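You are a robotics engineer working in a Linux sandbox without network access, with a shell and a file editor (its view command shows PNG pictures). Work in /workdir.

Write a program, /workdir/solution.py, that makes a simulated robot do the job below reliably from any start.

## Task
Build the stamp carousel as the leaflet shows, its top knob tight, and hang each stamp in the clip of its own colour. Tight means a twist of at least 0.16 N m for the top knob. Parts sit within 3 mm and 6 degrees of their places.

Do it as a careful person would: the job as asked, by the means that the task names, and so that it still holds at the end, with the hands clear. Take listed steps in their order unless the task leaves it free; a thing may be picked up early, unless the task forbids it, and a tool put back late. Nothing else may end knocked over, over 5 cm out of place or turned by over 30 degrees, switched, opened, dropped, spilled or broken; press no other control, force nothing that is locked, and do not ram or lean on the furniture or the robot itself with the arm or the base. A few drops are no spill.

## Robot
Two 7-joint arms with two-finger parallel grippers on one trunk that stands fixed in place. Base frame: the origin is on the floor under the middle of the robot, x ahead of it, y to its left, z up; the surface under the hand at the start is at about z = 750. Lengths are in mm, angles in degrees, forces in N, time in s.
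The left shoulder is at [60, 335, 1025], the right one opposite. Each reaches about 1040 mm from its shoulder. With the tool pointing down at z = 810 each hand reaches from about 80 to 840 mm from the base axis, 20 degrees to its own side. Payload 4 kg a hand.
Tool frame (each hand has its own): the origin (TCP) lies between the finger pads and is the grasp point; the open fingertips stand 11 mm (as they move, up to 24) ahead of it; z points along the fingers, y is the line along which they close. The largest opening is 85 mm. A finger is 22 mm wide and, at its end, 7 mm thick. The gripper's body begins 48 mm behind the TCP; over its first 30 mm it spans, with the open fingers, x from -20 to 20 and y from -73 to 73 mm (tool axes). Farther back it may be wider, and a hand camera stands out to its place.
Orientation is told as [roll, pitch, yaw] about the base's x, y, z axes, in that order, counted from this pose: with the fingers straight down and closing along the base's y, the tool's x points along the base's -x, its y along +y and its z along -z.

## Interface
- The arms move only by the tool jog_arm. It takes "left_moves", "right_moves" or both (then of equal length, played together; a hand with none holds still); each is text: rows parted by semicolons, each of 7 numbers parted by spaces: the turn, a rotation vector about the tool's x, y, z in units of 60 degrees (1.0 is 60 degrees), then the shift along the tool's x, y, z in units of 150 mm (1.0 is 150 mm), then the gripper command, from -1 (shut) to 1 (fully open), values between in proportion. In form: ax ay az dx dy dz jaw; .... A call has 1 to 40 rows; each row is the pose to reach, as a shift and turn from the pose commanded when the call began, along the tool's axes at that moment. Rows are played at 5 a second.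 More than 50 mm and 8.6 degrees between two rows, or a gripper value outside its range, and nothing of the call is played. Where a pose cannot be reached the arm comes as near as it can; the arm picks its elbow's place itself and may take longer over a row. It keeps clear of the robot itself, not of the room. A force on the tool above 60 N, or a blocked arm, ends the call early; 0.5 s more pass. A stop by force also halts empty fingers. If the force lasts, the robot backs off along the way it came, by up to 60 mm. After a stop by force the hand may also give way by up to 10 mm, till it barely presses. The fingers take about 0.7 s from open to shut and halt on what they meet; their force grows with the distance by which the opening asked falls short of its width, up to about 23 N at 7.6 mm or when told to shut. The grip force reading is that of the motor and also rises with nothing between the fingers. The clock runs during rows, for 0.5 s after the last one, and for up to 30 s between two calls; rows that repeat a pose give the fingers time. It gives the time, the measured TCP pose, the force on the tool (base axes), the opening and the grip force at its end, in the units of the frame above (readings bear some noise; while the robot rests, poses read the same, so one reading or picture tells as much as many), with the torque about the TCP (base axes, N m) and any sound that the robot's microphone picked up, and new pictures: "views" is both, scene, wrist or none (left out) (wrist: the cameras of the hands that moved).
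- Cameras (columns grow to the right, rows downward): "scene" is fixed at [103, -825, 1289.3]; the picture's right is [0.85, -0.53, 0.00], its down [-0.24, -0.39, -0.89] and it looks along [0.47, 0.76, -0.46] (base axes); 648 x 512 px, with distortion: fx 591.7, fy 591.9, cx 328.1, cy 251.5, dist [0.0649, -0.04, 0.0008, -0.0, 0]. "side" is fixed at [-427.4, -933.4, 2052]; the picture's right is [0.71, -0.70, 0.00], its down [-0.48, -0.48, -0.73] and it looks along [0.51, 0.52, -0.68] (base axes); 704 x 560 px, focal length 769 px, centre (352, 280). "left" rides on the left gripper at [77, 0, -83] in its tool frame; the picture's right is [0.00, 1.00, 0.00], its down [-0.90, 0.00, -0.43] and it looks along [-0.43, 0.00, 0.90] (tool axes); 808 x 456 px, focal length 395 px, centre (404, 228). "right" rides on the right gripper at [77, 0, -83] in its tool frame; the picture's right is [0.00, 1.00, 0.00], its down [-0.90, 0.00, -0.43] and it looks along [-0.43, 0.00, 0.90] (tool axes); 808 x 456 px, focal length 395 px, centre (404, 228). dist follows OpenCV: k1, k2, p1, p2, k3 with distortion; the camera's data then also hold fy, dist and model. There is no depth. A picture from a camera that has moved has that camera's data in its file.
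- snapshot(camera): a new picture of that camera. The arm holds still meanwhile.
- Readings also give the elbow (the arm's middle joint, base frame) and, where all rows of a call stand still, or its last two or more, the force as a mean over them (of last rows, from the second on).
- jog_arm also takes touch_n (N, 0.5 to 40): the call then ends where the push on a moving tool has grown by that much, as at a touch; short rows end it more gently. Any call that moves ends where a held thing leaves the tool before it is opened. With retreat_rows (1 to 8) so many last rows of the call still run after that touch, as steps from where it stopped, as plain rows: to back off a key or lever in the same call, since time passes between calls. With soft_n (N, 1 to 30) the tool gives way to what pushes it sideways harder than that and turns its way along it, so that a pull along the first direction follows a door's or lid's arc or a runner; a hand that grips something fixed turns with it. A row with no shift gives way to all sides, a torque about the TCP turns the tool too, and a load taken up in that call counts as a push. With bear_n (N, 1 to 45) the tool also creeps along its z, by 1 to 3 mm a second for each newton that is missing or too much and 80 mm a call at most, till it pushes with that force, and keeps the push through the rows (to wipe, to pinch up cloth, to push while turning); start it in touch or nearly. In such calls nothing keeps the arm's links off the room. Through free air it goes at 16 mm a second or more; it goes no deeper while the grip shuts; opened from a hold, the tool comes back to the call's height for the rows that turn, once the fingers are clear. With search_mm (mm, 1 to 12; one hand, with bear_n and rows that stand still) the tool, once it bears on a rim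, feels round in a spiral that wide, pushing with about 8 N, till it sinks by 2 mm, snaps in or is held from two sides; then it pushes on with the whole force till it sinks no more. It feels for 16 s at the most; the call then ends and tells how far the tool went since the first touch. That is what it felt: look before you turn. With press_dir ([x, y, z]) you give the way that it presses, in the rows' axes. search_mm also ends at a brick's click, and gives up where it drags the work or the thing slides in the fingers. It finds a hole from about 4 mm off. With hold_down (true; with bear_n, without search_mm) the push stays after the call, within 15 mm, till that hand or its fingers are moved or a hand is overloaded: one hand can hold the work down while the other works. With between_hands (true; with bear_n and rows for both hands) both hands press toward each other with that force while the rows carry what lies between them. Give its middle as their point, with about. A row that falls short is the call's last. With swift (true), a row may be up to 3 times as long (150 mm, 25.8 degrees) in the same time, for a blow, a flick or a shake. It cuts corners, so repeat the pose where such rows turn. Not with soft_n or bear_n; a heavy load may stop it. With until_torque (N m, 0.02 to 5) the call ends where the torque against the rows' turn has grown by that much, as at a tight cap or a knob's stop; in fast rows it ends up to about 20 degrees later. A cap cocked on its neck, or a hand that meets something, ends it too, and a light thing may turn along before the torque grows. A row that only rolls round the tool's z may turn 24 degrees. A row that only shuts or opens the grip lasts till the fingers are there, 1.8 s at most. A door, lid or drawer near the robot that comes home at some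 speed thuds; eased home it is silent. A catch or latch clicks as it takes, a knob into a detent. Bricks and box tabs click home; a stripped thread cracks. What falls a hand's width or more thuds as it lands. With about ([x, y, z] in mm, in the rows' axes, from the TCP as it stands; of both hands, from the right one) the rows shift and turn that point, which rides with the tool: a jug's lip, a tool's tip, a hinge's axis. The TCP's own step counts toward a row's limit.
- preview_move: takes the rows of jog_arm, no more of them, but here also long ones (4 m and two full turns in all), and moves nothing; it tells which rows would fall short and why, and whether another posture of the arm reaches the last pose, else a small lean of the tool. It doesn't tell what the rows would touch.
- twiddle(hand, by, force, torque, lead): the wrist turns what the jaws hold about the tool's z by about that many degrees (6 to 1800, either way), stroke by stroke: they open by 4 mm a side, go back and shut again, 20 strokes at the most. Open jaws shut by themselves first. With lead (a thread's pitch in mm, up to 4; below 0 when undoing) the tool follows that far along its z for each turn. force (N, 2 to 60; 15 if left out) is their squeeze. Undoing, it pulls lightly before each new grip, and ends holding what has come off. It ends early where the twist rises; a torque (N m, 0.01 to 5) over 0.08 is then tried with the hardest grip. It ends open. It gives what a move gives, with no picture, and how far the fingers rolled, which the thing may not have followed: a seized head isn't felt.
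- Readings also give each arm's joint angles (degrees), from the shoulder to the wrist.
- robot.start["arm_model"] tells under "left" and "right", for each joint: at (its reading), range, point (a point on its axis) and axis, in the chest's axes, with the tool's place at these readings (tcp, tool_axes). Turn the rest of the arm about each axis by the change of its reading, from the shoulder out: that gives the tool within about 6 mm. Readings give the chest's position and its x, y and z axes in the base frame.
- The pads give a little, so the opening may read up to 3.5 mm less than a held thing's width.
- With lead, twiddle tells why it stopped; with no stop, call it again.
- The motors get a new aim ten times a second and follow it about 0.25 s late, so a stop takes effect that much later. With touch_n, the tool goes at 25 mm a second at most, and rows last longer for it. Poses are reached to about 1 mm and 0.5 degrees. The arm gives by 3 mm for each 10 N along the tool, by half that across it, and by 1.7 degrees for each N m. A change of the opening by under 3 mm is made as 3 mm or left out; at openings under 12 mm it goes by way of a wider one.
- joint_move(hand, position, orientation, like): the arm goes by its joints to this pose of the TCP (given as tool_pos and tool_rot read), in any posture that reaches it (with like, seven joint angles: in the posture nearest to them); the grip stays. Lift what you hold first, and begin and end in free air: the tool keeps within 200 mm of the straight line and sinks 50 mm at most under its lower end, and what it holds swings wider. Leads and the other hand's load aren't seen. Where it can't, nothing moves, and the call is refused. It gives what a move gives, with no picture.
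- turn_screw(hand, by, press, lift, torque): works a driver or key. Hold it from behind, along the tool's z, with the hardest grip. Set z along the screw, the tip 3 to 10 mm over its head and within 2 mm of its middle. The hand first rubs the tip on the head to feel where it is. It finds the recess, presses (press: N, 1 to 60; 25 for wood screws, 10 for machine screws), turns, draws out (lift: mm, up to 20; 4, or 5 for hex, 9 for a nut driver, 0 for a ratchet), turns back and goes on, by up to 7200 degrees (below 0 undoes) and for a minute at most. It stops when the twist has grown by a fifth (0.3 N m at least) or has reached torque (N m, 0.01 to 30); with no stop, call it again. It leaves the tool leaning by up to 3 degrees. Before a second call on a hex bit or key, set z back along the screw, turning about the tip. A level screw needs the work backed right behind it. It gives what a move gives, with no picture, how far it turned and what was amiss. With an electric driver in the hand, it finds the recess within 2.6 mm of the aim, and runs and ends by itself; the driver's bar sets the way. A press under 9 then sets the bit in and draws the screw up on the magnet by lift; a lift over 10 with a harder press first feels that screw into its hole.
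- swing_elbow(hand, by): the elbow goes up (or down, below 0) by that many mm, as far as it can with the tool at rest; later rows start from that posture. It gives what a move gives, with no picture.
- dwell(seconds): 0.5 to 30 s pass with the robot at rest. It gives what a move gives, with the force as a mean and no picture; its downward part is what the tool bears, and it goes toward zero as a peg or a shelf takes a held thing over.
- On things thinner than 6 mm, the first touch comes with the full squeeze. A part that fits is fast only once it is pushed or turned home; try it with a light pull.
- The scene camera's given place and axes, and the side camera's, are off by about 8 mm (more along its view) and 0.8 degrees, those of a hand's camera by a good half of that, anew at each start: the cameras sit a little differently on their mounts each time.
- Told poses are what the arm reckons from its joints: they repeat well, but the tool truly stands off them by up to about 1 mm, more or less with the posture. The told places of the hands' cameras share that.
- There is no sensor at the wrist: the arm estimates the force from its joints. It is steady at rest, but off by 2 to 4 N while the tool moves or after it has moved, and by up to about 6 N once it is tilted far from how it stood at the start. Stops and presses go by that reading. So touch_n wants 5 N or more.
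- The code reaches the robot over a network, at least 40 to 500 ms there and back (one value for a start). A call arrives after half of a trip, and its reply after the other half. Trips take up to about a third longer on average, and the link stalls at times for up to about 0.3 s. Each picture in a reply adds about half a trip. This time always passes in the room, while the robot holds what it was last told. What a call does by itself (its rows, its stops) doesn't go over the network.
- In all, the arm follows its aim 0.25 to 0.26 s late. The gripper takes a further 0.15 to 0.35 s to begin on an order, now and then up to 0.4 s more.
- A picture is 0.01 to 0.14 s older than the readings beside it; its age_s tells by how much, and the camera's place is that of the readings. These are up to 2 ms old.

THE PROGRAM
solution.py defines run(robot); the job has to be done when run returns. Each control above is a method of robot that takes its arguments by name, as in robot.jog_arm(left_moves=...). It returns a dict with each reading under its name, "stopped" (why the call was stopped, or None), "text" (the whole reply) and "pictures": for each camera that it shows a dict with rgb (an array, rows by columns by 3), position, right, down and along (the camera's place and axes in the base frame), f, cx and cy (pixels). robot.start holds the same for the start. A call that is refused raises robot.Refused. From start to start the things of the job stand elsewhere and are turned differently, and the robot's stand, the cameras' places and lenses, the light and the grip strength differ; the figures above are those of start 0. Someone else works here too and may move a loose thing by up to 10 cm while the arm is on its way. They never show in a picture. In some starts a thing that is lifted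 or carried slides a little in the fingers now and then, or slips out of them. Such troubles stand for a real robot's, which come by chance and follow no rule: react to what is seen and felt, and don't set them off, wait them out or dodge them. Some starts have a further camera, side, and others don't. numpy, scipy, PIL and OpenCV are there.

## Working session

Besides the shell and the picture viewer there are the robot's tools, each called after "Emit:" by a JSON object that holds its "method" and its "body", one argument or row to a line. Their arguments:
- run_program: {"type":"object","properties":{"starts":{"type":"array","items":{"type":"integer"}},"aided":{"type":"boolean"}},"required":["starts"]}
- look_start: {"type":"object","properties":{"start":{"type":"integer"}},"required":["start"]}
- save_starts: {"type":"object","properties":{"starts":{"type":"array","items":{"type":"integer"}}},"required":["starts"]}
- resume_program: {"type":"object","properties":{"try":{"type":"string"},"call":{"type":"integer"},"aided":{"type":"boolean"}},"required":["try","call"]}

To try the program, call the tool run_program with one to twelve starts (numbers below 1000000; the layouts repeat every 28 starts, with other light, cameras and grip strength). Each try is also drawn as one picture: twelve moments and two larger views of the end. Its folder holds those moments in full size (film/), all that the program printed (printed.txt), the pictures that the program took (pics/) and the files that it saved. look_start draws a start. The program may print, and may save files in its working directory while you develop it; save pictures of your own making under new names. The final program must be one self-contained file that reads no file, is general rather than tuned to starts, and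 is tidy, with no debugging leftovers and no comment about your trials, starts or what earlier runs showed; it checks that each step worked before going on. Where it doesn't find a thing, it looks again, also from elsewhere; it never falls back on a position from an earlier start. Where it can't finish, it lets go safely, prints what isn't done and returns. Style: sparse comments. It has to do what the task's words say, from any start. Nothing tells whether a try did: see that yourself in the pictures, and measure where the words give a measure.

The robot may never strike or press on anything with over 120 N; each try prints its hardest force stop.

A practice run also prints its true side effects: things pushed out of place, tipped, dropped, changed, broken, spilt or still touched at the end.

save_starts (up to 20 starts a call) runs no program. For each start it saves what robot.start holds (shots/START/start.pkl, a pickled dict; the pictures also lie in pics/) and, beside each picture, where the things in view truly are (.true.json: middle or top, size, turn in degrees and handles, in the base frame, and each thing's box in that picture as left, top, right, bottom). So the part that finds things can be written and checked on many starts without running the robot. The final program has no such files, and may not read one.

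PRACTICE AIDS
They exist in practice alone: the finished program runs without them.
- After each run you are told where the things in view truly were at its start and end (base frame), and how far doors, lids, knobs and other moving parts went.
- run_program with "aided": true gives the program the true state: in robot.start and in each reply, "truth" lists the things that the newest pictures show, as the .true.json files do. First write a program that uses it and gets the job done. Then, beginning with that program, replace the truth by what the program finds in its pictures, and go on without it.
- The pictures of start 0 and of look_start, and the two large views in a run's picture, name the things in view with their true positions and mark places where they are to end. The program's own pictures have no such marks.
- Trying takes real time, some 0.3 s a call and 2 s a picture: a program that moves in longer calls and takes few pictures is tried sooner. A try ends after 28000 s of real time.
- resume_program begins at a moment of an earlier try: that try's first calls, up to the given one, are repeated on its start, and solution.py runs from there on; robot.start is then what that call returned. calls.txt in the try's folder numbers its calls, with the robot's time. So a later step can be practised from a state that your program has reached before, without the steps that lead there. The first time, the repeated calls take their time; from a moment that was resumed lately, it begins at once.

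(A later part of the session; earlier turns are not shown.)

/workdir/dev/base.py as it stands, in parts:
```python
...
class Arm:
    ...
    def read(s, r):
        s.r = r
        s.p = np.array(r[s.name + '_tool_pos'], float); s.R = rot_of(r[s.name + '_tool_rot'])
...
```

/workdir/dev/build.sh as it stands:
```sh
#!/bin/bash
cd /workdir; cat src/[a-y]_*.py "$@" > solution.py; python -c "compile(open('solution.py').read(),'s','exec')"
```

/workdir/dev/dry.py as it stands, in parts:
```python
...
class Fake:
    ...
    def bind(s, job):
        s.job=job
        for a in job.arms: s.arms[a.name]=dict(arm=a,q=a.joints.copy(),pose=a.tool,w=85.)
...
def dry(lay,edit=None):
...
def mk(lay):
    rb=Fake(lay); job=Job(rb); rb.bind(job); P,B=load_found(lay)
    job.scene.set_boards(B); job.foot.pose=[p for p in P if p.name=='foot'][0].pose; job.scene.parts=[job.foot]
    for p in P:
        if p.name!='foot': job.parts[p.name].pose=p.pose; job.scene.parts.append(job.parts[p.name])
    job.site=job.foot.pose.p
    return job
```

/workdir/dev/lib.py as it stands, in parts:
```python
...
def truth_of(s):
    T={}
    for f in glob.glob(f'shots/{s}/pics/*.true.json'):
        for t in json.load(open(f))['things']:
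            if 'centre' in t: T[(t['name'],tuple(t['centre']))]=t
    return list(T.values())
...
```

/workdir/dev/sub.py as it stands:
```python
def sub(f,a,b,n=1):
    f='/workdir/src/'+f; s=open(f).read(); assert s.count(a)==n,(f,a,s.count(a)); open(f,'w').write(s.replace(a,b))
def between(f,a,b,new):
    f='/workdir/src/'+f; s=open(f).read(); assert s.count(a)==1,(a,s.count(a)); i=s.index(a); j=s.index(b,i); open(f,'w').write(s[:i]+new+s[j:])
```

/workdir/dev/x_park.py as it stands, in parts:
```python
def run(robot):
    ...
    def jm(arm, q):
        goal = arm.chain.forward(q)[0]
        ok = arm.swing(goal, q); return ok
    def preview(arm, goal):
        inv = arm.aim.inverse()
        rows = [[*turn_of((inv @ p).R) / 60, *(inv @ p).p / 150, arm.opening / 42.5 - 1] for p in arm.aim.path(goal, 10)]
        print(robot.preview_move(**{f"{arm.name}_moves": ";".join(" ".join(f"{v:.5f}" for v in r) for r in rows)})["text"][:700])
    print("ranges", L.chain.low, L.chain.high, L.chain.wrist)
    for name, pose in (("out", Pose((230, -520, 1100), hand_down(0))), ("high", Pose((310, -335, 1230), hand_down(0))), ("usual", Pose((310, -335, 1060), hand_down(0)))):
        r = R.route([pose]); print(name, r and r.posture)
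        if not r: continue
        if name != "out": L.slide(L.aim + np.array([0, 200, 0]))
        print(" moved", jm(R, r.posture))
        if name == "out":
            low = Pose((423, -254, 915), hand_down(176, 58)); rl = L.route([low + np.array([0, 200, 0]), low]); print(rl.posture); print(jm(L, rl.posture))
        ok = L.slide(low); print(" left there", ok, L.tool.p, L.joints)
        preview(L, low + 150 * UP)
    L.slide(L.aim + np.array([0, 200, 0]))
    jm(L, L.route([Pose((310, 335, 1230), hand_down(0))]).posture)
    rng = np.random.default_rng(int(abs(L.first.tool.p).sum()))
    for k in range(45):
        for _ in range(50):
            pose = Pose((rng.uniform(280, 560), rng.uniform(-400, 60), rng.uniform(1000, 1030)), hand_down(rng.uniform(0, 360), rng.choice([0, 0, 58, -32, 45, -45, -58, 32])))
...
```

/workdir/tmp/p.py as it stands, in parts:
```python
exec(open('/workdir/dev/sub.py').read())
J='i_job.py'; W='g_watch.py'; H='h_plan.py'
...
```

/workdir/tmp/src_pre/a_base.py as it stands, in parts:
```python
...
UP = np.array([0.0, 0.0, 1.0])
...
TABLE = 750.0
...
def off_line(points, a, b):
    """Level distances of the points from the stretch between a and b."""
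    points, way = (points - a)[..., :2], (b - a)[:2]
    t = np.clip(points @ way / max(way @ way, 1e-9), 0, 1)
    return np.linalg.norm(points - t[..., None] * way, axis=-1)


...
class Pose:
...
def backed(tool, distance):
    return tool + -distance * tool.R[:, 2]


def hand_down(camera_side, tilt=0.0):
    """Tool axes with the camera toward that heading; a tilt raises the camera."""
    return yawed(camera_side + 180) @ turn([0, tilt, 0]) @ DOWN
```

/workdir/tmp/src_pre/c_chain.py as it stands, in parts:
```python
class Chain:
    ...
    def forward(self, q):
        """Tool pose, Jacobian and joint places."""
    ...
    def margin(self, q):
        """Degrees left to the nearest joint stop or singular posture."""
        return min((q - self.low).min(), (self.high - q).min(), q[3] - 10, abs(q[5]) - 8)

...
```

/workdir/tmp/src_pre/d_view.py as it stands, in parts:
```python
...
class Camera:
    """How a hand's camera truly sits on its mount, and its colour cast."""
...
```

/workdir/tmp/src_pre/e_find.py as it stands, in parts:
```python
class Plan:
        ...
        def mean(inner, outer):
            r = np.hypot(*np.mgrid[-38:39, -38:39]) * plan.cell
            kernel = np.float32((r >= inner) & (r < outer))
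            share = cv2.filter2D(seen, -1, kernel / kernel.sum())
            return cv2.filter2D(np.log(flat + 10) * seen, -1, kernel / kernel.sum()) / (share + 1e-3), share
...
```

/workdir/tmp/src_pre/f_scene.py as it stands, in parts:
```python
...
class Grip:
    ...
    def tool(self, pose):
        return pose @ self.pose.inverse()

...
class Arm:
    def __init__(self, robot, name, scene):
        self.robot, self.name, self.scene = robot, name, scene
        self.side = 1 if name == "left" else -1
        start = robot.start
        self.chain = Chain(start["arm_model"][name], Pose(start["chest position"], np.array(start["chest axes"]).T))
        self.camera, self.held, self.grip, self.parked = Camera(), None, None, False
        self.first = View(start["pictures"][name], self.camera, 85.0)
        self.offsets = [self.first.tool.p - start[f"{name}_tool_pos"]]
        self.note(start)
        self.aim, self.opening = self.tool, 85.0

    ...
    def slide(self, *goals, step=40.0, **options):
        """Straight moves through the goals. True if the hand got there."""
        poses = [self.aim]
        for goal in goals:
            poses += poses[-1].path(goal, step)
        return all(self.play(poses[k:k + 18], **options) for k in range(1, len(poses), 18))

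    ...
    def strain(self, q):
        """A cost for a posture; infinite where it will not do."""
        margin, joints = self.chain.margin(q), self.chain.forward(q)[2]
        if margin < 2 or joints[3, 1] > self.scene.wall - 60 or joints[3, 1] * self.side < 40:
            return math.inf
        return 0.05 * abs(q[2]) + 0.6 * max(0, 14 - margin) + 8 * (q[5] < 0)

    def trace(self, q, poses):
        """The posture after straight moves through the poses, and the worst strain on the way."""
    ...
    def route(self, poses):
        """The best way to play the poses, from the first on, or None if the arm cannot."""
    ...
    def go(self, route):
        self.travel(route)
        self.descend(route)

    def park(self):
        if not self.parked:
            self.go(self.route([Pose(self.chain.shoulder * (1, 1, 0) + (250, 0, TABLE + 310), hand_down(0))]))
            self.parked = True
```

```bash
cd /workdir && cat dev/dry.py dev/t_drop.py; sed -n 395,402p runs/023_start12/calls.txt | cut -c1-300
```

```text
import sys
exec(open('/workdir/dev/lib.py').read())
class Fake:
    class Refused(Exception): pass
    def __init__(s, lay):
        s.start=pickle.load(open(f'shots/{lay}/start.pkl','rb')); s.arms={}; s.n=0; s.low=99
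    def bind(s, job):
        s.job=job
        for a in job.arms: s.arms[a.name]=dict(arm=a,q=a.joints.copy(),pose=a.tool,w=85.)
    def reply(s,**k):
        r=dict(stopped=None,text='',time=s.n,**k); s.n+=1
        for n,a in s.arms.items():
            r[n+'_joint angles']=a['q']; r[n+'_grip_width']=a['w']; r[n+'_ft_force']=np.zeros(3)
            r[n+'_tool_pos']=a['pose'].p-a['arm'].offsets[0]; r[n+'_tool_rot']=Rotation.from_matrix(a['pose'].R@DOWN).as_euler('xyz',degrees=True)
        return r
    def jog_arm(s,left_moves=None,right_moves=None,**k):
        a=s.arms['left' if left_moves else 'right']; P=a['pose']
        for row in (left_moves or right_moves).split(';'):
            x=np.array(row.split(),float); g=P@Pose(x[3:6]*150,turn(x[:3]*60)); q=a['arm'].chain.follow(a['q'],g)
            if q is None or a['arm'].chain.margin(q)<0: print('   FALLS SHORT',g.p,a['q']); break
            a['q'],a['pose']=q,g; a['w']=42.5*(x[6]+1) if x[6]>-0.99 else s.gw
        return s.reply()
    def joint_move(s,hand,position,orientation,like):
        a=s.arms[hand]; a['q']=np.array(like); a['pose']=Pose(position+a['arm'].offsets[0],Rotation.from_euler('xyz',orientation,degrees=True).as_matrix()@DOWN); return s.reply()
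    def twiddle(s,hand,**k):
        s.arms[hand]['w']=44; r=s.reply(**{'fingers rolled':10}); r['stopped']='torque asked'; return r
def dry(lay,edit=None):
    rb=Fake(lay); job=Job(rb); rb.bind(job); P,B=load_found(lay); T0=time.time()
    job.scene.set_boards(B); job.foot.pose=[p for p in P if p.name=='foot'][0].pose; job.scene.parts=[job.foot]
    for p in P:
        if p.name!='foot': job.parts[p.name].pose=p.pose; job.scene.parts.append(job.parts[p.name])
    if edit: edit(job)
    _pick=job.pick; out=[]
    def pick(part,route,grip):
        rb.gw=grip.width; out.append('%s%s/%s%s t%.0f c%.0f'%('' if grip.firm else 'DRAG ',part.name[:4]+part.name.split()[-1][0],route.arm.name[0],'' if lean(part.pose.R)<5 else ' L%.0f'%lean(part.pose.R),grip.tilt(),route.cost)); return _pick(part,route,grip)
    job.pick=pick
    def hold(arm,view): arm.held.pose=arm.tool@arm.grip.pose; return True
    job.check_hold=hold; job.check_carousel=lambda v:True; job.doubted=lambda v,p:[]; job.find_carousel=lambda:[]
    def seated(part,views): part.mounted=True; return True
    job.seen_seated=seated
    def hunt():
        for p in job.missing(): print('   hunt',p.name); job.scene.parts.append(p)
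    job.hunt=hunt
    f0=job.foot.pose.p
    try: job.prepare(); job.build()
    except Trouble as t: print('  TROUBLE',t)
    job.finish(); print(lay,'%.0fs'%(time.time()-T0),'calls',rb.n,f0[:2].round(),job.foot.pose.p[:2].round(),job.undone(),'|',', '.join(out),flush=True)
Arm.look=lambda s:None
def fit(*a,**k): pass
def agreement(*a,**k): return 1
if __name__=='__main__':
    for l in sys.argv[1:]: dry(int(l))
def mk(lay):
    rb=Fake(lay); job=Job(rb); rb.bind(job); P,B=load_found(lay)
    job.scene.set_boards(B); job.foot.pose=[p for p in P if p.name=='foot'][0].pose; job.scene.parts=[job.foot]
    for p in P:
        if p.name!='foot': job.parts[p.name].pose=p.pose; job.scene.parts.append(job.parts[p.name])
    job.site=job.foot.pose.p
    return job
import sys, copy, io, contextlib
src=open('/workdir/dev/dry.py').read().replace("if __name__=='__main__':","if 0:")
exec(src)
def rig(job,rb,out):
    _pick=job.pick
    def pick(part,route,grip):
        rb.gw=grip.width; out.append('%s%s/%s%s t%.0f'%('' if grip.firm else 'DRAG ',part.name[:4],route.arm.name[0],'' if lean(part.pose.R)<5 else ' L%.0f'%lean(part.pose.R),grip.tilt())); return _pick(part,route,grip)
    job.pick=pick
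    def hold(arm,view): arm.held.pose=arm.tool@arm.grip.pose; return True
    job.check_hold=hold; job.check_carousel=lambda v:True; job.doubted=lambda v,p:[]; job.find_carousel=lambda:[]
    def seated(part,views):
        if part in job.scene.parts: part.mounted=True
        return part.mounted
    job.seen_seated=seated
    def hunt():
        for p in job.missing(): job.scene.parts.append(p)
    job.hunt=hunt
def ground(job,part):
    pts=part.cloud(); z=TABLE-pts[:,2].min()
    for dz in np.arange(0,30,.5):
        q=pts+(z+dz)*UP
        if min(o.shape.gap(o.pose.local(q)).min() for o in job.scene.boards+[job.foot])>-.3: break
    part.pose=part.pose+(z+dz)*UP
def dropped(job,part,rng,lo,hi):
    for _ in range(200):
        r=rng.uniform(lo,hi); a=rng.uniform(0,360); h=rng.uniform(0,360)
        if part.shape is KNOB: l,s=rng.choice([0,68,68,68,180]),0
        elif part.shape is TUBE: l,s=90,0
        elif part.shape is LARGE_STAMP: l,s=93,rng.choice([90,270])
        else: l,s=89,rng.choice([0,90,180,270])
        R=yawed(h)@turn([0,l,0])@yawed(s); part.pose=Pose(job.foot.pose.p+r*toward(a)-R@part.shape.centre,R); ground(job,part)
        if job.scene.part_room(part,[o for o in job.scene.besides(part,job.foot)])>.5 and part.centre[2]<TABLE+36: return r,a,h
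lay=int(sys.argv[1]); rng=np.random.default_rng(lay); N=int(sys.argv[3]); lo,hi=map(float,sys.argv[4:6])
for name in sys.argv[2].split(','):
  for k in range(N):
    rb=Fake(lay); job=Job(rb); rb.bind(job); P,B=load_found(lay)
    job.scene.set_boards(B); job.foot.pose=[p for p in P if p.name=='foot'][0].pose; job.scene.parts=[job.foot]
    for p in P:
        if p.name!='foot': job.parts[p.name].pose=p.pose; job.scene.parts.append(job.parts[p.name])
    job.choose_site(); job.foot.pose=Pose(job.site)
    order=['first sleeve','large wheel']+[c+' stamp' for c in LARGE_COLOURS]+['second sleeve','small wheel','knob']+[c+' stamp' for c in SMALL_COLOURS]
    name=[o for o in order if o.startswith(name)][0]; part=job.parts[name]
    for o in order[:order.index(name)]:
        p=job.parts[o]; p.pose=job.seat(p); p.mounted=True
        if o=='large wheel': p.pose=Pose(p.pose.p,yawed(rng.uniform(0,360)))
        if o=='small wheel': p.pose=Pose(p.pose.p,job.parts['large wheel'].pose.R@yawed(45))
    job.forget([p for p in job.in_the_way(job.site) if p is not part]); job.given_up=job.missing()
    for p in job.missing(): job.parts.pop(p.name) if not is_wheel(p) else None
    r,a,h=dropped(job,part,rng,lo,hi); out=[]; rig(job,rb,out); t=time.time(); l=lean(part.pose.R); z=part.centre[2]-TABLE
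    f=io.StringIO()
    with contextlib.redirect_stdout(f):
        try: ok=job.mount(part)
        except Trouble as e: ok=str(e)
    print(lay,name[:6],'r%.0f a%.0f axis%.0f L%.0f z%.0f'%(r,wrap(a),wrap(h-a),l,z),'OK ' if ok is True else 'FAIL %s'%ok,'%.0fs'%(time.time()-t),', '.join(out),'|',set(f.getvalue().split('\n'))-{''} or '',flush=True)
395 773.1 s jog_arm
396 773.2 s snapshot
397 774.3 s jog_arm
398 775.9 s jog_arm
399 777.3 s jog_arm
400 780.9 s jog_arm
401 783.7 s jog_arm
402 784.9 s jog_arm
```

```bash
cd /workdir && export OMP_NUM_THREADS=1 OPENBLAS_NUM_THREADS=1 && ls shots && cat > tmp/t.py <<'E'
exec(open('/workdir/dev/dry.py').read().replace("if __name__=='__main__':","if 0:"))
job=mk(19); L,R=job.arms; job.scene.wall=520
low=Pose((423,-254,786),hand_down(176,58))
r=L.route([backed(low,45),low]); print(r.posture,r.cost)
for z in (0,64,100,130,200):
    q,c=L.trace(r.posture,[low,low+z*UP]); print(z,q,c, q is not None and L.chain.forward(q)[2][[3,5]])
qr=R.route([Pose((310,-335,1060),hand_down(0))]).posture; print(qr,R.chain.forward(qr)[2][[1,3,5]])
E
python tmp/t.py
```

```text
0
1
10
11
12
13
14
15
16
17
18
19
2
20
21
22
23
24
25
26
27
3
4
5
6
7
8
9Traceback (most recent call last):
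  File "/workdir/tmp/t.py", line 4, in <module>
    r=L.route([backed(low,45),low]); print(r.posture,r.cost)
                                           ^^^^^^^^^
AttributeError: 'NoneType' object has no attribute 'posture'
```

```bash
cd /workdir && export OMP_NUM_THREADS=1 OPENBLAS_NUM_THREADS=1 && cat > tmp/t.py <<'E'
exec(open('/workdir/dev/dry.py').read().replace("if __name__=='__main__':","if 0:"))
job=mk(19); L,R=job.arms; job.scene.wall=520
for t in (32,-32):
  low=Pose((423,-254,786),hand_down(176,t)); print(t,backed(low,45).p)
  r=L.route([backed(low,45),low]); 
  if not r: continue
  print(r.posture,r.cost)
  for z in (0,64,100,130,200):
    q,c=L.trace(r.posture,[low,low+z*UP]); print(z,q,c, q is not None and L.chain.forward(q)[2][[3,5]])
qr=R.route([Pose((310,-335,1060),hand_down(0))]).posture; print(qr,R.chain.forward(qr)[2][[1,3,5]])
E
python tmp/t.py
```

```text
32 [ 446.79 -255.66  824.16]
-32 [ 399.21 -252.34  824.16]
[ 47.72  69.84 -61.78  69.84  91.34  82.39  69.28] 3.0887773963535547
0 [ 46.75  73.49 -60.01  68.13  93.9   79.13  69.9 ] 3.0887773963535547 [[ 341.61   43.43 1149.83]
 [ 259.57 -242.65 1048.59]]
64 [ 46.47  68.47 -62.59  66.44  90.2   82.91  74.41] 3.1293509838576536 [[ 334.53   54.03 1184.66]
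 [ 259.57 -242.64 1112.59]]
100 [ 46.57  65.84 -63.89  64.64  88.28  85.16  77.3 ] 3.1946482839852877 [[ 328.82   59.26 1202.37]
 [ 259.58 -242.63 1148.59]]
130 [ 46.83  63.78 -64.88  62.65  86.84  87.12  79.9 ] 3.2438366165274233 [[ 323.14   62.97 1216.01]
 [ 259.58 -242.62 1178.59]]
200 [ 48.24  59.46 -66.59  56.08  84.17  92.    86.74] 3.329318931750823 [[ 306.28   68.24 1243.78]
 [ 259.58 -242.6  1248.59]]
[ -1.45  -7.68   0.   111.01   0.    76.68   1.42] [[  60.11 -335.25 1025.  ]
 [   3.84 -333.75 1441.95]
 [ 309.83 -334.85 1369.5 ]]
```

```bash
cd /workdir && python - <<'E'
s=open('dev/x_park.py').read()
s=s.replace("low = Pose((423, -254, 915), hand_down(176, 58)); rl = L.route([low + np.array([0, 200, 0]), low])","low = Pose((423, -254, 848), hand_down(176, -32)); rl = L.route([low + np.array([0, 200, 60]), low])")
s=s.replace('if name != "out": L.slide(L.aim + np.array([0, 200, 0]))','if name != "out": L.slide(low + np.array([0, 200, 60]))')
s=s.replace("    L.slide(L.aim + np.array([0, 200, 0]))\n    jm(L","    L.slide(low + np.array([0, 200, 100]))\n    jm(L")
open('dev/x_park.py','w').write(s)
E
dev/build.sh dev/x_park.py; cat > tmp/t.py <<'E'
exec(open('/workdir/dev/dry.py').read().replace("if __name__=='__main__':","if 0:"))
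exec(open('/workdir/dev/x_park.py').read())
rb=Fake(19); _J=Job
class Job(_J):
    def __init__(s,r): super().__init__(r); r.bind(s)
rb.preview_move=lambda **k:{'text':'ok'}
run(rb)
E
OMP_NUM_THREADS=1 python tmp/t.py | head -20
```

```text
ranges [-175. -126. -175.    2. -175. -117. -175.] [175. 126. 175. 145. 175. 117. 175.] [  -0.1    0.1 -309.5]
out [-48.6  -8.    0.  103.8   0.   84.1  48.5]
 moved True
[ 34.9  35.1 -39.7 105.6  69.4  54.2  69.6]
True
 left there True [ 423. -254.  848.] [ 54.6  59.1 -36.2  67.   69.3  67.1  77.4]
ok
high [ -1.5  -6.8   0.   78.8  -0.  107.9   1.4]
 moved True
 left there True [ 423. -254.  848.] [ 54.5  59.1 -36.4  67.   69.5  67.2  77.4]
ok
usual [ -1.4  -7.7   0.  111.    0.   76.7   1.4]
 moved True
 left there True [ 423. -254.  848.] [ 54.4  59.2 -36.6  67.   69.6  67.3  77.3]
ok
JM 1 -1.4 -7.7 0.0 111.0 0.0 76.7 1.4 43.6 25.0 36.0 91.6 -5.2 98.8 -161.6 43.6 25.0 36.0 91.6 -5.2 98.8 -161.6 0 6
JM 1 43.6 25.0 36.0 91.6 -5.2 98.8 -161.6 42.3 43.5 0.0 55.4 -11.7 111.0 -22.2 42.3 43.5 0.0 55.4 -11.7 111.0 -22.2 3 25
JM 1 42.3 43.5 0.0 55.4 -11.7 111.0 -22.2 -19.7 54.4 -36.0 63.3 -9.9 113.6 133.9 -19.7 54.4 -36.0 63.3 -9.9 113.6 133.9 10 22
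JM 1 -19.7 54.4 -36.0 63.3 -9.9 113.6 133.9 22.0 31.8 0.0 70.4 0.0 77.8 -21.5 22.0 31.8 0.0 70.4 0.0 77.8 -21.5 39 14
JM 1 22.0 31.8 0.0 70.4 0.0 77.8 -21.5 56.9 8.2 0.0 137.9 106.1 40.6 39.2 56.9 8.2 0.0 137.9 106.1 40.6 39.2 11 84
```

Emit:
{"method": "run_program", "body": {
  "starts": [19,12],
  "aided": true
}}

```text
start 19: the program ran to its end; ended at 381 s after 59 calls; force stops 0; side effects: none; picture: runs/025_start19/film.png
truly, at the start (base frame, mm): carousel foot middle [491.0, 49.0, 834.0], turned -115.0 degrees; spindle sleeve middle [505.0, 230.0, 784.0], turned -67.0 degrees; large clip wheel middle [515.0, 379.0, 766.0], turned 1.0 degrees; red handled stamp middle [359.0, 155.0, 762.0], turned -154.0 degrees; yellow handled stamp middle [365.0, 370.0, 788.0], turned -132.0 degrees; green handled stamp middle [231.0, 387.0, 762.0], turned -128.0 degrees; blue handled stamp middle [391.0, 276.0, 788.0], turned 161.0 degrees; spindle sleeve middle [484.0, -242.0, 784.0], turned -30.0 degrees; small clip wheel middle [490.0, -329.0, 766.0], turned 99.0 degrees; pink handled stamp middle [326.0, -171.0, 783.0], turned -12.0 degrees; orange handled stamp middle [336.0, -366.0, 783.0], turned -111.0 degrees; teal handled stamp middle [374.0, -142.0, 775.0], turned 120.0 degrees; purple handled stamp middle [400.0, -263.0, 783.0], turned -39.0 degrees; top knob middle [538.0, -238.0, 772.0], turned 114.0 degrees; small stamp board middle [424.0, -271.0, 754.0], turned -88.0 degrees; large stamp board middle [403.0, 299.0, 754.0], turned -98.0 degrees
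truly, at the end (base frame, mm): carousel foot middle [491.0, 49.0, 834.0], turned -115.0 degrees; spindle sleeve middle [505.0, 230.0, 784.0], turned -67.0 degrees; large clip wheel middle [515.0, 379.0, 766.0], turned 1.0 degrees; red handled stamp middle [359.0, 155.0, 762.0], turned -154.0 degrees; yellow handled stamp middle [365.0, 370.0, 788.0], turned -132.0 degrees; green handled stamp middle [231.0, 387.0, 762.0], turned -128.0 degrees; blue handled stamp middle [391.0, 276.0, 788.0], turned 161.0 degrees; spindle sleeve middle [484.0, -242.0, 784.0], turned -30.0 degrees; small clip wheel middle [490.0, -329.0, 766.0], turned 99.0 degrees; pink handled stamp middle [326.0, -171.0, 783.0], turned -12.0 degrees; orange handled stamp middle [336.0, -366.0, 783.0], turned -111.0 degrees; teal handled stamp middle [374.0, -142.0, 775.0], turned 120.0 degrees; purple handled stamp middle [400.0, -263.0, 783.0], turned -39.0 degrees; top knob middle [538.0, -238.0, 772.0], turned 114.0 degrees; small stamp board middle [424.0, -271.0, 754.0], turned -88.0 degrees; napkin middle [491.0, -538.0, 770.0], its own corners [[464.0, -618.0, 750.0], [364.0, -512.0, 750.0], [528.0, -406.0, 750.0], [631.0, -494.0, 750.0]], 36% lying open
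32 47
JM 1 -2.4 40.6 -0.2 60.2 -26.8 96.7 -57.2 3.9 -8.4 0.0 121.8 0.0 66.6 102.8 3.2 -8.2 -0.7 121.7 -0.1 66.7 102.8 0 6
JM 1 3.2 -8.2 -0.7 121.7 -0.1 66.7 102.8 -6.9 18.0 0.0 126.3 -85.8 52.4 -43.3 -5.0 17.9 2.0 126.2 -85.5 52.9 -43.8 16 83
JM 1 -5.0 17.9 2.0 126.2 -85.5 52.9 -43.8 22.7 30.2 0.0 70.5 0.0 79.3 119.6 23.0 30.2 0.6 70.4 -0.6 79.4 120.1 13 66
JM 1 23.0 30.2 0.6 70.4 -0.6 79.4 120.1 -63.4 -4.6 0.0 134.1 -50.0 66.8 123.3 -62.7 -4.8 0.4 134.2 -50.1 66.6 122.9 3 39
JM 0 -62.7 -4.8 0.4 134.2 -50.1 66.6 122.9 17.1 21.1 0.0 84.2 0.0 74.7 69.8 -62.7 -4.8 0.4 134.2 -50.1 66.6 122.9 11 13
JM 1 -62.7 -4.8 0.4 134.2 -50.1 66.6 122.9 24.6 22.4 0.0 94.0 31.3 76.5 -118.6 24.9 22.5 0.3 93.8 31.1 76.7 -118.4 39 51
JM 1 24.9 22.5 0.3 93.8 31.1 76.7 -118.4 35.4 -9.5 0.0 128.3 27.6 36.2 -50.0 33.8 -9.4 -1.5 128.3 27.0 36.0 -49.4 0 8
JM 1 33.8 -9.4 -1.5 128.3 27.0 36.0 -49.4 60.5 41.2 18.0 84.1 11.0 109.7 24.7 60.9 41.2 18.5 84.0 10.8 109.7 24.9 22 21
JM 1 60.9 41.2 18.5 84.0 10.8 109.7 24.9 36.0 26.3 0.0 76.6 0.0 77.1 -104.0 36.8 26.5 1.1 76.2 -0.5 77.4 -103.4 26 2
JM 1 36.8 26.5 1.1 76.2 -0.5 77.4 -103.4 56.3 49.4 18.0 43.4 12.4 107.9 55.8 55.8 49.2 16.4 43.5 13.5 107.8 54.9 6 14
JM 1 55.8 49.2 16.4 43.5 13.5 107.8 54.9 46.6 29.5 0.0 70.0 0.0 80.4 -16.8 47.1 29.7 0.6 69.6 -0.1 80.8 -16.7 7 3
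JM 1 47.1 29.7 0.6 69.6 -0.1 80.8 -16.7 39.1 16.9 0.0 110.8 50.4 66.4 59.6 38.2 17.0 -1.6 110.9 51.1 66.7 58.9 11 10
JM 1 38.2 17.0 -1.6 110.9 51.1 66.7 58.9 0.2 22.8 -18.0 86.9 7.3 71.5 156.5 -1.3 23.2 -20.5 86.8 8.3 71.5 155.5 17 9
JM 1 -1.3 23.2 -20.5 86.8 8.3 71.5 155.5 -28.7 -7.4 0.0 128.2 -35.7 42.1 -109.1 -30.7 -7.4 -1.7 128.4 -36.6 42.2 -108.0 0 6
JM 1 -30.7 -7.4 -1.7 128.4 -36.6 42.2 -108.0 22.3 20.2 0.0 96.0 35.9 62.9 83.1 21.3 20.4 -1.4 95.8 36.3 63.3 82.6 32 19
JM 1 21.3 20.4 -1.4 95.8 36.3 63.3 82.6 -6.3 26.4 0.0 78.0 0.0 75.6 149.2 -8.0 26.4 -2.8 78.1 1.2 75.3 148.0 9 10
JM 1 -8.0 26.4 -2.8 78.1 1.2 75.3 148.0 -56.2 18.1 0.0 125.2 -42.6 83.3 -28.5 -53.3 17.9 3.3 125.3 -42.9 83.9 -28.1 37 41
JM 1 -53.3 17.9 3.3 125.3 -42.9 83.9 -28.1 67.1 26.6 0.0 86.3 17.9 93.9 -147.8 67.4 26.9 0.3 85.9 17.9 94.2 -147.8 30 32
JM 1 67.4 26.9 0.3 85.9 17.9 94.2 -147.8 19.3 -0.9 0.0 133.5 72.5 25.3 -97.2 28.7 -1.2 9.1 133.9 73.2 25.4 -97.9 1 61
JM 1 28.7 -1.2 9.1 133.9 73.2 25.4 -97.9 -14.0 -5.3 0.0 116.7 0.0 68.6 -102.3 -13.2 -5.5 0.5 116.9 0.1 68.4 -102.3 7 88
JM 1 -13.2 -5.5 0.5 116.9 0.1 68.4 -102.3 18.0 -0.8 0.0 111.7 0.0 69.1 154.8 12.5 -0.4 -5.6 111.3 0.0 69.3 154.5 0 11

start 12: the program ran to its end; ended at 402 s after 59 calls; force stops 0; side effects: none; picture: runs/025_start12/film.png
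truly, at the start (base frame, mm): carousel foot middle [566.0, -40.0, 834.0], turned 6.0 degrees; spindle sleeve middle [603.0, 143.0, 776.0], turned -28.0 degrees; large clip wheel middle [689.0, 383.0, 766.0], turned -117.0 degrees; red handled stamp middle [409.0, 174.0, 763.0], turned 136.0 degrees; yellow handled stamp middle [521.0, 389.0, 785.0], turned -54.0 degrees; green handled stamp middle [559.0, 198.0, 788.0], turned -71.0 degrees; blue handled stamp middle [512.0, 139.0, 784.0], turned -120.0 degrees; spindle sleeve middle [695.0, -217.0, 776.0], turned 111.0 degrees; small clip wheel middle [654.0, -308.0, 766.0], turned -82.0 degrees; pink handled stamp middle [506.0, -228.0, 783.0], turned -78.0 degrees; orange handled stamp middle [564.0, -280.0, 783.0], turned 13.0 degrees; teal handled stamp middle [452.0, -347.0, 783.0], turned 13.0 degrees; purple handled stamp middle [709.0, -159.0, 775.0], turned 159.0 degrees; top knob middle [470.0, -299.0, 772.0], turned 31.0 degrees; small stamp board middle [522.0, -261.0, 754.0], turned -92.0 degrees; large stamp board middle [572.0, 275.0, 754.0], turned -84.0 degrees
truly, at the end (base frame, mm): carousel foot middle [566.0, -40.0, 834.0], turned 6.0 degrees; spindle sleeve middle [603.0, 143.0, 776.0], turned -28.0 degrees; large clip wheel middle [689.0, 383.0, 766.0], turned -117.0 degrees; red handled stamp middle [409.0, 174.0, 763.0], turned 136.0 degrees; yellow handled stamp middle [521.0, 389.0, 785.0], turned -54.0 degrees; green handled stamp middle [559.0, 198.0, 788.0], turned -71.0 degrees; blue handled stamp middle [512.0, 139.0, 784.0], turned -120.0 degrees; spindle sleeve middle [695.0, -217.0, 776.0], turned 111.0 degrees; small clip wheel middle [654.0, -308.0, 766.0], turned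 -82.0 degrees; pink handled stamp middle [506.0, -228.0, 783.0], turned -78.0 degrees; orange handled stamp middle [564.0, -280.0, 783.0], turned 13.0 degrees; teal handled stamp middle [452.0, -347.0, 783.0], turned 13.0 degrees; purple handled stamp middle [709.0, -159.0, 775.0], turned 159.0 degrees; top knob middle [470.0, -299.0, 772.0], turned 31.0 degrees; small stamp board middle [522.0, -261.0, 754.0], turned -92.0 degrees; napkin middle [641.0, -538.0, 770.0], its own corners [[613.0, -618.0, 750.0], [514.0, -512.0, 750.0], [678.0, -407.0, 750.0], [781.0, -494.0, 750.0]], 36% lying open
2.0 43.5 82.4 55.8 38 27
JM 1 64.0 27.3 -2.7 92.0 43.5 82.4 55.8 14.7 0.3 0.0 110.4 0.0 69.3 -22.2 21.3 0.1 6.6 110.7 0.0 69.2 -22.3 10 22
JM 1 21.3 0.1 6.6 110.7 0.0 69.2 -22.3 35.0 4.8 0.0 107.5 0.0 67.6 85.7 33.2 4.9 -2.1 107.4 0.4 67.8 84.9 0 5
JM 1 33.2 4.9 -2.1 107.4 0.4 67.8 84.9 12.7 1.9 0.0 118.4 -37.8 55.4 -86.9 24.0 1.5 11.4 118.7 -37.9 55.7 -87.0 7 19
JM 1 24.0 1.5 11.4 118.7 -37.9 55.7 -87.0 28.5 29.7 0.0 80.8 19.5 95.2 36.1 27.9 29.8 -1.1 80.7 19.7 95.4 35.7 24 23
JM 1 27.9 29.8 -1.1 80.7 19.7 95.4 35.7 -12.9 12.7 0.0 131.4 -59.9 72.0 143.2 -13.1 12.6 -0.2 131.4 -60.0 71.9 143.1 42 64
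JM 1 -13.1 12.6 -0.2 131.4 -60.0 71.9 143.1 -22.5 23.0 0.0 102.1 -25.4 93.1 -29.8 -20.7 22.7 2.5 102.3 -25.8 93.4 -29.1 0 5
JM 1 -20.7 22.7 2.5 102.3 -25.8 93.4 -29.1 66.6 8.5 0.0 111.9 33.7 69.9 -115.5 63.9 8.5 -3.3 111.9 34.1 70.0 -116.1 34 40
JM 1 63.9 8.5 -3.3 111.9 34.1 70.0 -116.1 39.9 20.7 0.0 93.1 22.8 89.3 41.9 40.4 20.6 0.5 93.2 22.6 89.1 41.8 0 5
JM 1 40.4 20.6 0.5 93.2 22.6 89.1 41.8 54.9 -3.5 0.0 133.4 64.1 40.0 -102.7 54.4 -3.4 -0.6 133.4 64.2 39.9 -102.9 0 41
JM 1 54.4 -3.4 -0.6 133.4 64.2 39.9 -102.9 32.2 46.7 0.0 49.3 11.3 114.0 -158.4 32.9 46.6 1.6 49.5 10.5 113.7 -157.8 0 48
JM 1 32.9 46.6 1.6 49.5 10.5 113.7 -157.8 48.2 24.4 0.0 79.4 0.0 76.2 149.4 46.7 24.5 -2.3 79.2 0.9 76.3 148.3 3 11
JM 1 46.7 24.5 -2.3 79.2 0.9 76.3 148.3 45.3 24.3 0.0 88.8 24.0 41.1 -44.8 45.7 24.3 0.6 88.5 23.3 41.3 -44.1 10 7
JM 1 45.7 24.3 0.6 88.5 23.3 41.3 -44.1 28.6 40.9 0.0 61.8 11.8 107.2 -157.8 28.9 40.7 0.9 61.8 11.3 107.0 -157.5 24 31
JM 1 28.9 40.7 0.9 61.8 11.3 107.0 -157.5 -21.8 35.1 0.0 72.9 -26.3 90.8 -52.7 -21.7 35.2 0.0 72.7 -26.2 91.0 -53.2 16 3
JM 1 -21.7 35.2 0.0 72.7 -26.2 91.0 -53.2 40.4 30.3 0.0 100.8 35.8 96.8 -148.7 42.4 30.0 2.8 101.0 35.1 95.9 -147.7 44 19
JM 1 42.4 30.0 2.8 101.0 35.1 95.9 -147.7 27.3 17.8 0.0 107.3 46.7 72.6 57.3 25.6 18.0 -2.3 107.0 47.0 73.4 56.8 3 0
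JM 1 25.6 18.0 -2.3 107.0 47.0 73.4 56.8 6.8 3.2 0.0 109.5 0.0 67.3 122.2 4.6 3.3 -2.2 109.4 0.0 67.3 122.2 13 30
JM 1 4.6 3.3 -2.2 109.4 0.0 67.3 122.2 8.8 -23.9 0.0 137.9 -25.4 41.1 47.8 9.3 -23.8 0.3 137.8 -25.3 41.1 47.6 0 5
JM 1 9.3 -23.8 0.3 137.8 -25.3 41.1 47.6 63.2 26.2 0.0 89.5 22.2 88.1 -140.1 63.6 26.4 0.7 89.3 21.9 88.2 -139.8 3 15
JM 1 63.6 26.4 0.7 89.3 21.9 88.2 -139.8 -2.0 14.1 0.0 94.8 0.0 71.1 -123.1 -0.7 14.0 1.7 94.9 -0.5 71.0 -122.9 2 25
JM 1 -0.7 14.0 1.7 94.9 -0.5 71.0 -122.9 25.0 16.9 0.0 111.5 47.5 70.4 54.8 23.1 17.0 -2.5 111.3 47.8 71.1 54.4 17 24
```

```bash
cd /workdir && dev/build.sh dev/dbg.py; grep -v "^JM" runs/025_start19/printed.txt | cut -c1-420; grep -c "^JM 0" runs/025_start*/printed.txt; grep "^JM 0" runs/025_start*/printed.txt; grep -c REFUSED runs/02[0-3]*/log.txt; grep -c " join " runs/02[0-3]*/log.txt
```

```text
ranges [-175. -126. -175.    2. -175. -117. -175.] [175. 126. 175. 145. 175. 117. 175.] [  -0.1    0.1 -309.5]
out [-48.6  -8.    0.  103.8   0.   84.1  48.5]
 moved True
[ 34.9  35.1 -39.7 105.6  69.4  54.2  69.6]
True
 left there True [ 423.1 -253.5  847.8] [ 54.8  58.9 -35.7  67.   68.8  67.2  77.5]
every row is in reach
high [ -1.5  -6.8   0.   78.8  -0.  107.9   1.4]
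 moved True
 left there True [ 422.7 -254.1  847.3] [ 54.7  58.9 -35.8  67.2  69.1  67.   77.3]
every row is in reach
usual [ -1.4  -7.7   0.  111.    0.   76.7   1.4]
 moved True
 left there False [ 422.9 -236.   853.2] [ 52.9  56.6 -36.3  71.6  69.5  66.   75.7]
left hand would fall short: row 4, 5, 6, 7, 8, 9, 10, 11, 12, 13, 14, 15 (row 4: the arm would meet the other arm; short by 11.0 mm and 0.0 degrees; no clear posture reaches the last pose from here; it does with the tool turned by [-13.0, 1.0, -8.0] degrees about the base axes)
runs/025_start12/printed.txt:0
runs/025_start19/printed.txt:1
runs/025_start19/printed.txt:JM 0 -62.7 -4.8 0.4 134.2 -50.1 66.6 122.9 17.1 21.1 0.0 84.2 0.0 74.7 69.8 -62.7 -4.8 0.4 134.2 -50.1 66.6 122.9 11 13
runs/020_start19/log.txt:0
runs/021_start28/log.txt:8
runs/021_start31/log.txt:10
runs/021_start45/log.txt:20
runs/021_start51/log.txt:24
runs/022_start117/log.txt:8
runs/022_start29/log.txt:3
runs/022_start58/log.txt:4
runs/022_start88/log.txt:4
runs/023_start12/log.txt:6
runs/023_start6/log.txt:0
runs/023_start8/log.txt:0
runs/023_start9/log.txt:0
runs/020_start19/log.txt:128
runs/021_start28/log.txt:82
runs/021_start31/log.txt:166
runs/021_start45/log.txt:231
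runs/021_start51/log.txt:231
runs/022_start117/log.txt:62
runs/022_start29/log.txt:58
runs/022_start58/log.txt:61
runs/022_start88/log.txt:59
runs/023_start12/log.txt:74
runs/023_start6/log.txt:181
runs/023_start8/log.txt:102
runs/023_start9/log.txt:126
```

```bash
cd /workdir && export OMP_NUM_THREADS=1 OPENBLAS_NUM_THREADS=1
cp -r src tmp/src_025; cat > tmp/e.py <<'E'
exec(open('/workdir/dev/sub.py').read())
sub('f_scene.py','''        self.camera, self.held, self.grip, self.parked = Camera(), None, None, False
''','''        self.camera, self.held, self.grip, self.parked = Camera(), None, None, False
        self.home = Pose(self.chain.shoulder * (1, 1, 0) + (235, 65 * self.side, TABLE + 330), hand_down(0))
''')
between('f_scene.py','''        """A cost for a posture; infinite''','''        return 0.05 * abs(q[2])''','''        """A cost for a posture; infinite near a joint stop, the wall or the other hand's home."""
        margin, (tool, _, joints) = self.chain.margin(q), self.chain.forward(q)
        if (margin < 2 or joints[3, 1] > self.scene.wall - 60 or joints[3, 1] * self.side < 40
                or off_line(self.home.p * (1, -1, 1), tool.p, joints[5]) < 180):
            return math.inf
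''')
sub('f_scene.py','''self.go(self.route([Pose(self.chain.shoulder * (1, 1, 0) + (250, 0, TABLE + 310), hand_down(0))]))''','''self.go(self.route([self.home]))''')
E
python tmp/e.py; (python dev/dry.py 0 3 7 10 11 13 > tmp/d1.txt 2>&1 &  python dev/dry.py 17 19 20 21 23 26 > tmp/d2.txt 2>&1; wait); cat tmp/d1.txt tmp/d2.txt | cut -c1-420
```

```text
0 24s calls 320 [591. -54.] [475.  -0.] [] | footf/r t0 c0, firss/r t0 c0, largw/l L5 t0 c0, blues/l t0 c0, red s/l t0 c0, yells/l t0 c0, secos/l t0 c0, grees/r L92 t90 c1, grees/r L90 t58 c0, grees/r t0 c0, secos/l t0 c0, smalw/r t0 c0, knobk/r L180 t-125 c0, knobk/r L90 t58 c0, knobk/r t0 c0, orans/r t0 c0, purps/r t0 c0, teals/r t0 c0, pinks/r L92 t58 c0, pinks/r t0 c0
3 15s calls 291 [461.  21.] [461.  21.] [] | blues/l L87 t-90 c0, secos/l L89 t-90 c0, secos/l L90 t58 c2, firss/r t0 c0, largw/l L6 t0 c0, grees/l t0 c0, red s/l t0 c3, yells/l t0 c0, blues/l L90 t-58 c0, blues/l t0 c0, secos/l t0 c0, smalw/r t0 c0, knobk/r t0 c6, orans/r t0 c0, purps/r t0 c0, pinks/r t0 c0, teals/r L92 t58 c0, teals/r t0 c0
7 16s calls 291 [567.  30.] [475.   0.] [] | grees/l L75 t-90 c0, footf/l t0 c0, firss/r t0 c0, largw/l t0 c0, blues/l L11 t0 c5, red s/l L14 t0 c0, yells/l L87 t90 c0, yells/l L90 t45 c0, yells/l t0 c0, grees/l L90 t-58 c0, grees/l t0 c0, secos/l t0 c0, smalw/r t0 c0, knobk/r t0 c0, pinks/r t0 c0, purps/r t0 c0, orans/r t0 c0, teals/r t0 c0
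10 14s calls 240 [636. -82.] [460. -15.] [] | footf/r t0 c0, firss/l t0 c0, largw/l t0 c0, yells/r t0 c0, grees/l t0 c0, red s/l L17 t0 c7, blues/l L88 t58 c0, blues/l t0 c0, secos/r t0 c0, smalw/r L8 t0 c0, knobk/r t0 c0, purps/r t0 c2, orans/r t0 c0, teals/r t0 c0, pinks/r t0 c0
11 18s calls 315 [624. -41.] [475.  -0.] [] | grees/l L88 t-90 c0, grees/l L90 t-45 c0, footf/r t0 c0, firss/r t0 c0, largw/l L6 t0 c0, grees/l t0 c0, blues/l t0 c0, red s/l t0 c0, yells/l L88 t45 c1, yells/l t0 c0, secos/l L90 t58 c0, secos/l t0 c0, smalw/r t0 c0, knobk/r t0 c0, purps/r t0 c0, orans/r t0 c0, teals/r t0 c1, pinks/r L91 t90 c0, pinks/r L90 t58 c0, pinks/r t0 c0
13 14s calls 280 [428.  20.] [428.  20.] [] | grees/r L88 t-90 c0, firss/r t0 c0, largw/l L6 t0 c0, blues/l t0 c0, yells/l t0 c0, red s/l L88 t90 c8, red s/l L90 t-45 c0, red s/l t0 c0, grees/l L90 t-45 c1, grees/r t0 c0, secos/l t0 c0, smalw/r t0 c0, knobk/l t0 c1, pinks/r t0 c0, teals/r t0 c0, purps/r t0 c0, orans/r t0 c6
the left hand found no way there
the left hand found no way there
the left hand found no way there
the left hand found no way there
the left hand found no way there
the left hand found no way there
the left hand found no way there
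the left hand found no way there
the left hand found no way there
the left hand found no way there
the left hand found no way there
the left hand found no way there
the left hand found no way there
the left hand found no way there
the left hand found no way there
the left hand found no way there
the left hand found no way there
the left hand found no way there
the left hand found no way there
the left hand found no way there
the left hand found no way there
the left hand found no way there
the left hand found no way there
the left hand found no way there
the left hand found no way there
the left hand found no way there
the left hand found no way there
the left hand found no way there
the left hand found no way there
the left hand found no way there
the left hand found no way there
the left hand found no way there
  TROUBLE the first sleeve could not be mounted
17 35s calls 134 [ 496. -139.] [ 496. -139.] ['the large wheel is not in its place', 'the small wheel is not in its place', 'the red stamp is not in its place', 'the yellow stamp is not in its place', 'the green stamp is not in its place', 'the blue stamp is not in its place', 'the pink stamp is not in its place', 'the orange stamp is not in its place', 'the teal stamp is not in its place', 'the purple stamp is not i
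19 11s calls 259 [490.  48.] [490.  48.] [] | red s/l L88 t45 c0, firss/l t0 c0, largw/l t0 c0, red s/l t0 c0, blues/l t0 c0, yells/l t0 c0, grees/l L87 t-125 c1, grees/l L90 t-58 c0, grees/l t0 c0, secos/r t0 c0, smalw/r t0 c0, knobk/r t0 c0, orans/r t0 c3, pinks/r t0 c0, teals/r t0 c0, purps/r t0 c0
20 17s calls 331 [525.  -8.] [525.  -8.] [] | red s/l L93 t58 c0, firss/r t0 c2, largw/l t0 c0, red s/r t0 c0, grees/l t0 c0, blues/l t0 c0, yells/r L87 t58 c1, yells/l t0 c0, secos/l L90 t58 c0, secos/l t0 c0, smalw/r t0 c0, knobk/r t0 c0, pinks/r t0 c0, orans/r L91 t-115 c0, orans/r L90 t-58 c0, orans/r t0 c0, teals/l L92 t58 c3, teals/l t0 c0, purps/r L92 t45 c0, purps/r t0 c0
the left hand found no way there
the left hand found no way there
the left hand found no way there
the left hand found no way there
the left hand found no way there
the left hand found no way there
the left hand found no way there
the left hand found no way there
the left hand found no way there
the left hand found no way there
the left hand found no way there
the left hand found no way there
the left hand found no way there
the left hand found no way there
the left hand found no way there
the left hand found no way there
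the left hand found no way there
the left hand found no way there
the left hand found no way there
the left hand found no way there
the left hand found no way there
the left hand found no way there
the left hand found no way there
the left hand found no way there
the left hand found no way there
the left hand found no way there
the left hand found no way there
the left hand found no way there
the left hand found no way there
the left hand found no way there
the left hand found no way there
the left hand found no way there
the left hand found no way there
the left hand found no way there
the left hand found no way there
the left hand found no way there
the left hand found no way there
the left hand found no way there
the left hand found no way there
the left hand found no way there
the left hand found no way there
the left hand found no way there
the left hand found no way there
the left hand found no way there
the left hand found no way there
the left hand found no way there
the left hand found no way there
the left hand found no way there
the left hand found no way there
the left hand found no way there
the left hand found no way there
the left hand found no way there
the left hand found no way there
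the left hand found no way there
the left hand found no way there
the left hand found no way there
the left hand found no way there
the left hand found no way there
the left hand found no way there
the left hand found no way there
the left hand found no way there
the left hand found no way there
the left hand found no way there
the left hand found no way there
the left hand found no way there
the left hand found no way there
the left hand found no way there
the left hand found no way there
  TROUBLE the second sleeve could not be mounted
21 135s calls 341 [ 429. -123.] [ 429. -123.] ['the small wheel is not in its place', 'the red stamp is not in its place', 'the yellow stamp is not in its place', 'the pink stamp is not in its place', 'the orange stamp is not in its place', 'the teal stamp is not in its place', 'the purple stamp is not in its place', 'the knob is not in its place', 'the second sleeve is not in its place', 'the knob is not tight'] | y
23 16s calls 284 [604.  44.] [430.  45.] [] | footf/l t0 c0, firss/l t0 c0, largw/l L6 t0 c0, red s/l t0 c0, blues/l t0 c0, grees/l t0 c0, yells/l L12 t0 c0, secos/r L90 t58 c0, secos/r t0 c0, smalw/r t0 c0, knobk/r L68 t-45 c0, knobk/r t0 c0, teals/r t0 c0, orans/r t0 c0, pinks/r t0 c0, purps/r L92 t90 c0, purps/r L90 t58 c0, purps/r t0 c0
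26 13s calls 254 [546.  31.] [460.  30.] [] | footf/l t0 c0, firss/l t0 c0, largw/l t0 c0, red s/l t0 c2, grees/l t0 c2, yells/l t0 c0, blues/r L18 t0 c1, secos/r L90 t90 c0, secos/r L90 t58 c0, secos/r t0 c0, smalw/r t0 c0, knobk/r t0 c0, purps/r t0 c0, pinks/r t0 c0, orans/r t0 c0, teals/l t0 c0
```

```bash
cd /workdir && export OMP_NUM_THREADS=1 OPENBLAS_NUM_THREADS=1 && cat > tmp/e.py <<'E'
exec(open('/workdir/dev/sub.py').read())
sub('f_scene.py','(235, 65 * self.side, TABLE + 330)','(230, 0, TABLE + 330)')
sub('f_scene.py','joints[5]) < 180)','joints[5]) < 160)')
E
python tmp/e.py; (python dev/dry.py 0 3 7 10 11 13 > tmp/d1.txt 2>&1 &  python dev/dry.py 17 19 20 21 23 26 > tmp/d2.txt 2>&1; wait); cat tmp/d1.txt tmp/d2.txt | uniq -c | cut -c1-120; python - <<'E'
exec(open('/workdir/dev/lib.py').read())
for s in range(28):
    T=truth_of(s); B=[t['centre'] for t in T if 'board' in t['name']]
    print(s,np.mean(B,0)[:2] if B else None,len(B),end=' | ')
E
```

```text
      1 0 21s calls 319 [591. -54.] [475.  -0.] [] | footf/r t0 c0, firss/r t0 c0, largw/l L5 t0 c0, blues/l t0 c0, red 
      1 3 13s calls 291 [461.  21.] [461.  21.] [] | blues/l L87 t-90 c0, secos/l L89 t-90 c0, secos/l L90 t58 c2, firss
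      1 7 15s calls 291 [567.  30.] [475.   0.] [] | grees/l L75 t-90 c0, footf/l t0 c0, firss/r t0 c0, largw/l t0 c0, b
      1 10 12s calls 240 [636. -82.] [460. -15.] [] | footf/r t0 c0, firss/l t0 c0, largw/l t0 c0, yells/r t0 c0, grees/
      1 11 17s calls 314 [624. -41.] [475.  -0.] [] | grees/l L88 t-90 c0, grees/l L90 t-45 c0, footf/r t0 c0, firss/r t
      1 13 14s calls 280 [428.  20.] [428.  20.] [] | grees/r L88 t-90 c0, firss/r t0 c0, largw/l L6 t0 c0, blues/l t0 c
      1 17 17s calls 308 [ 496. -139.] [ 430. -120.] [] | teals/r L92 t-45 c0, footf/r t0 c0, firss/r t0 c0, largw/l t0 
      1 19 11s calls 259 [490.  48.] [490.  48.] [] | red s/l L88 t45 c0, firss/l t0 c0, largw/l t0 c0, red s/l t0 c0, b
      1 20 17s calls 345 [525.  -8.] [525.  -8.] [] | red s/l L93 t58 c0, firss/r t0 c2, largw/l t0 c0, red s/r t0 c0, g
      1 21 18s calls 279 [ 429. -123.] [ 429. -123.] [] | yells/r L88 t-45 c0, firss/l t0 c0, largw/l L5 t0 c0, yells/r 
      1 23 15s calls 284 [604.  44.] [430.  45.] [] | footf/l t0 c0, firss/l t0 c0, largw/l L6 t0 c0, red s/l t0 c0, blu
      1 26 15s calls 269 [546.  31.] [460.  30.] [] | footf/l t0 c0, firss/l t0 c0, largw/l t0 c0, red s/l t0 c2, grees/
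0 [505.5 -41.5] 2 | 1 [503.5  21. ] 2 | 2 [407.    5.5] 2 | 3 [446.5  -5.5] 2 | 4 [467.  -49.5] 2 | 5 [ 373. -352.] 1 | 6 [462.  -21.5] 2 | 7 [543.5  15.5] 2 | 8 [538.   60.5] 2 | 9 [ 526. -100.] 2 | 10 [533.5 -29.5] 2 | 11 [521. -58.] 2 | 12 [547.   7.] 2 | 13 [ 424. -260.] 1 | 14 [510.5 -98. ] 2 | 15 [452.  -51.5] 2 | 16 [507.5  23.5] 2 | 17 [ 458. -367.] 1 | 18 [433.5 -33.5] 2 | 19 [413.5  14. ] 2 | 20 [478.    4.5] 2 | 21 [404.5 -91.5] 2 | 22 [454.5 -54. ] 2 | 23 [489.   -0.5] 2 | 24 [561.  -92.5] 2 | 25 [534.  -88.5] 2 | 26 [491.5  27. ] 2 | 27 [527.5  14. ] 2 | 
```

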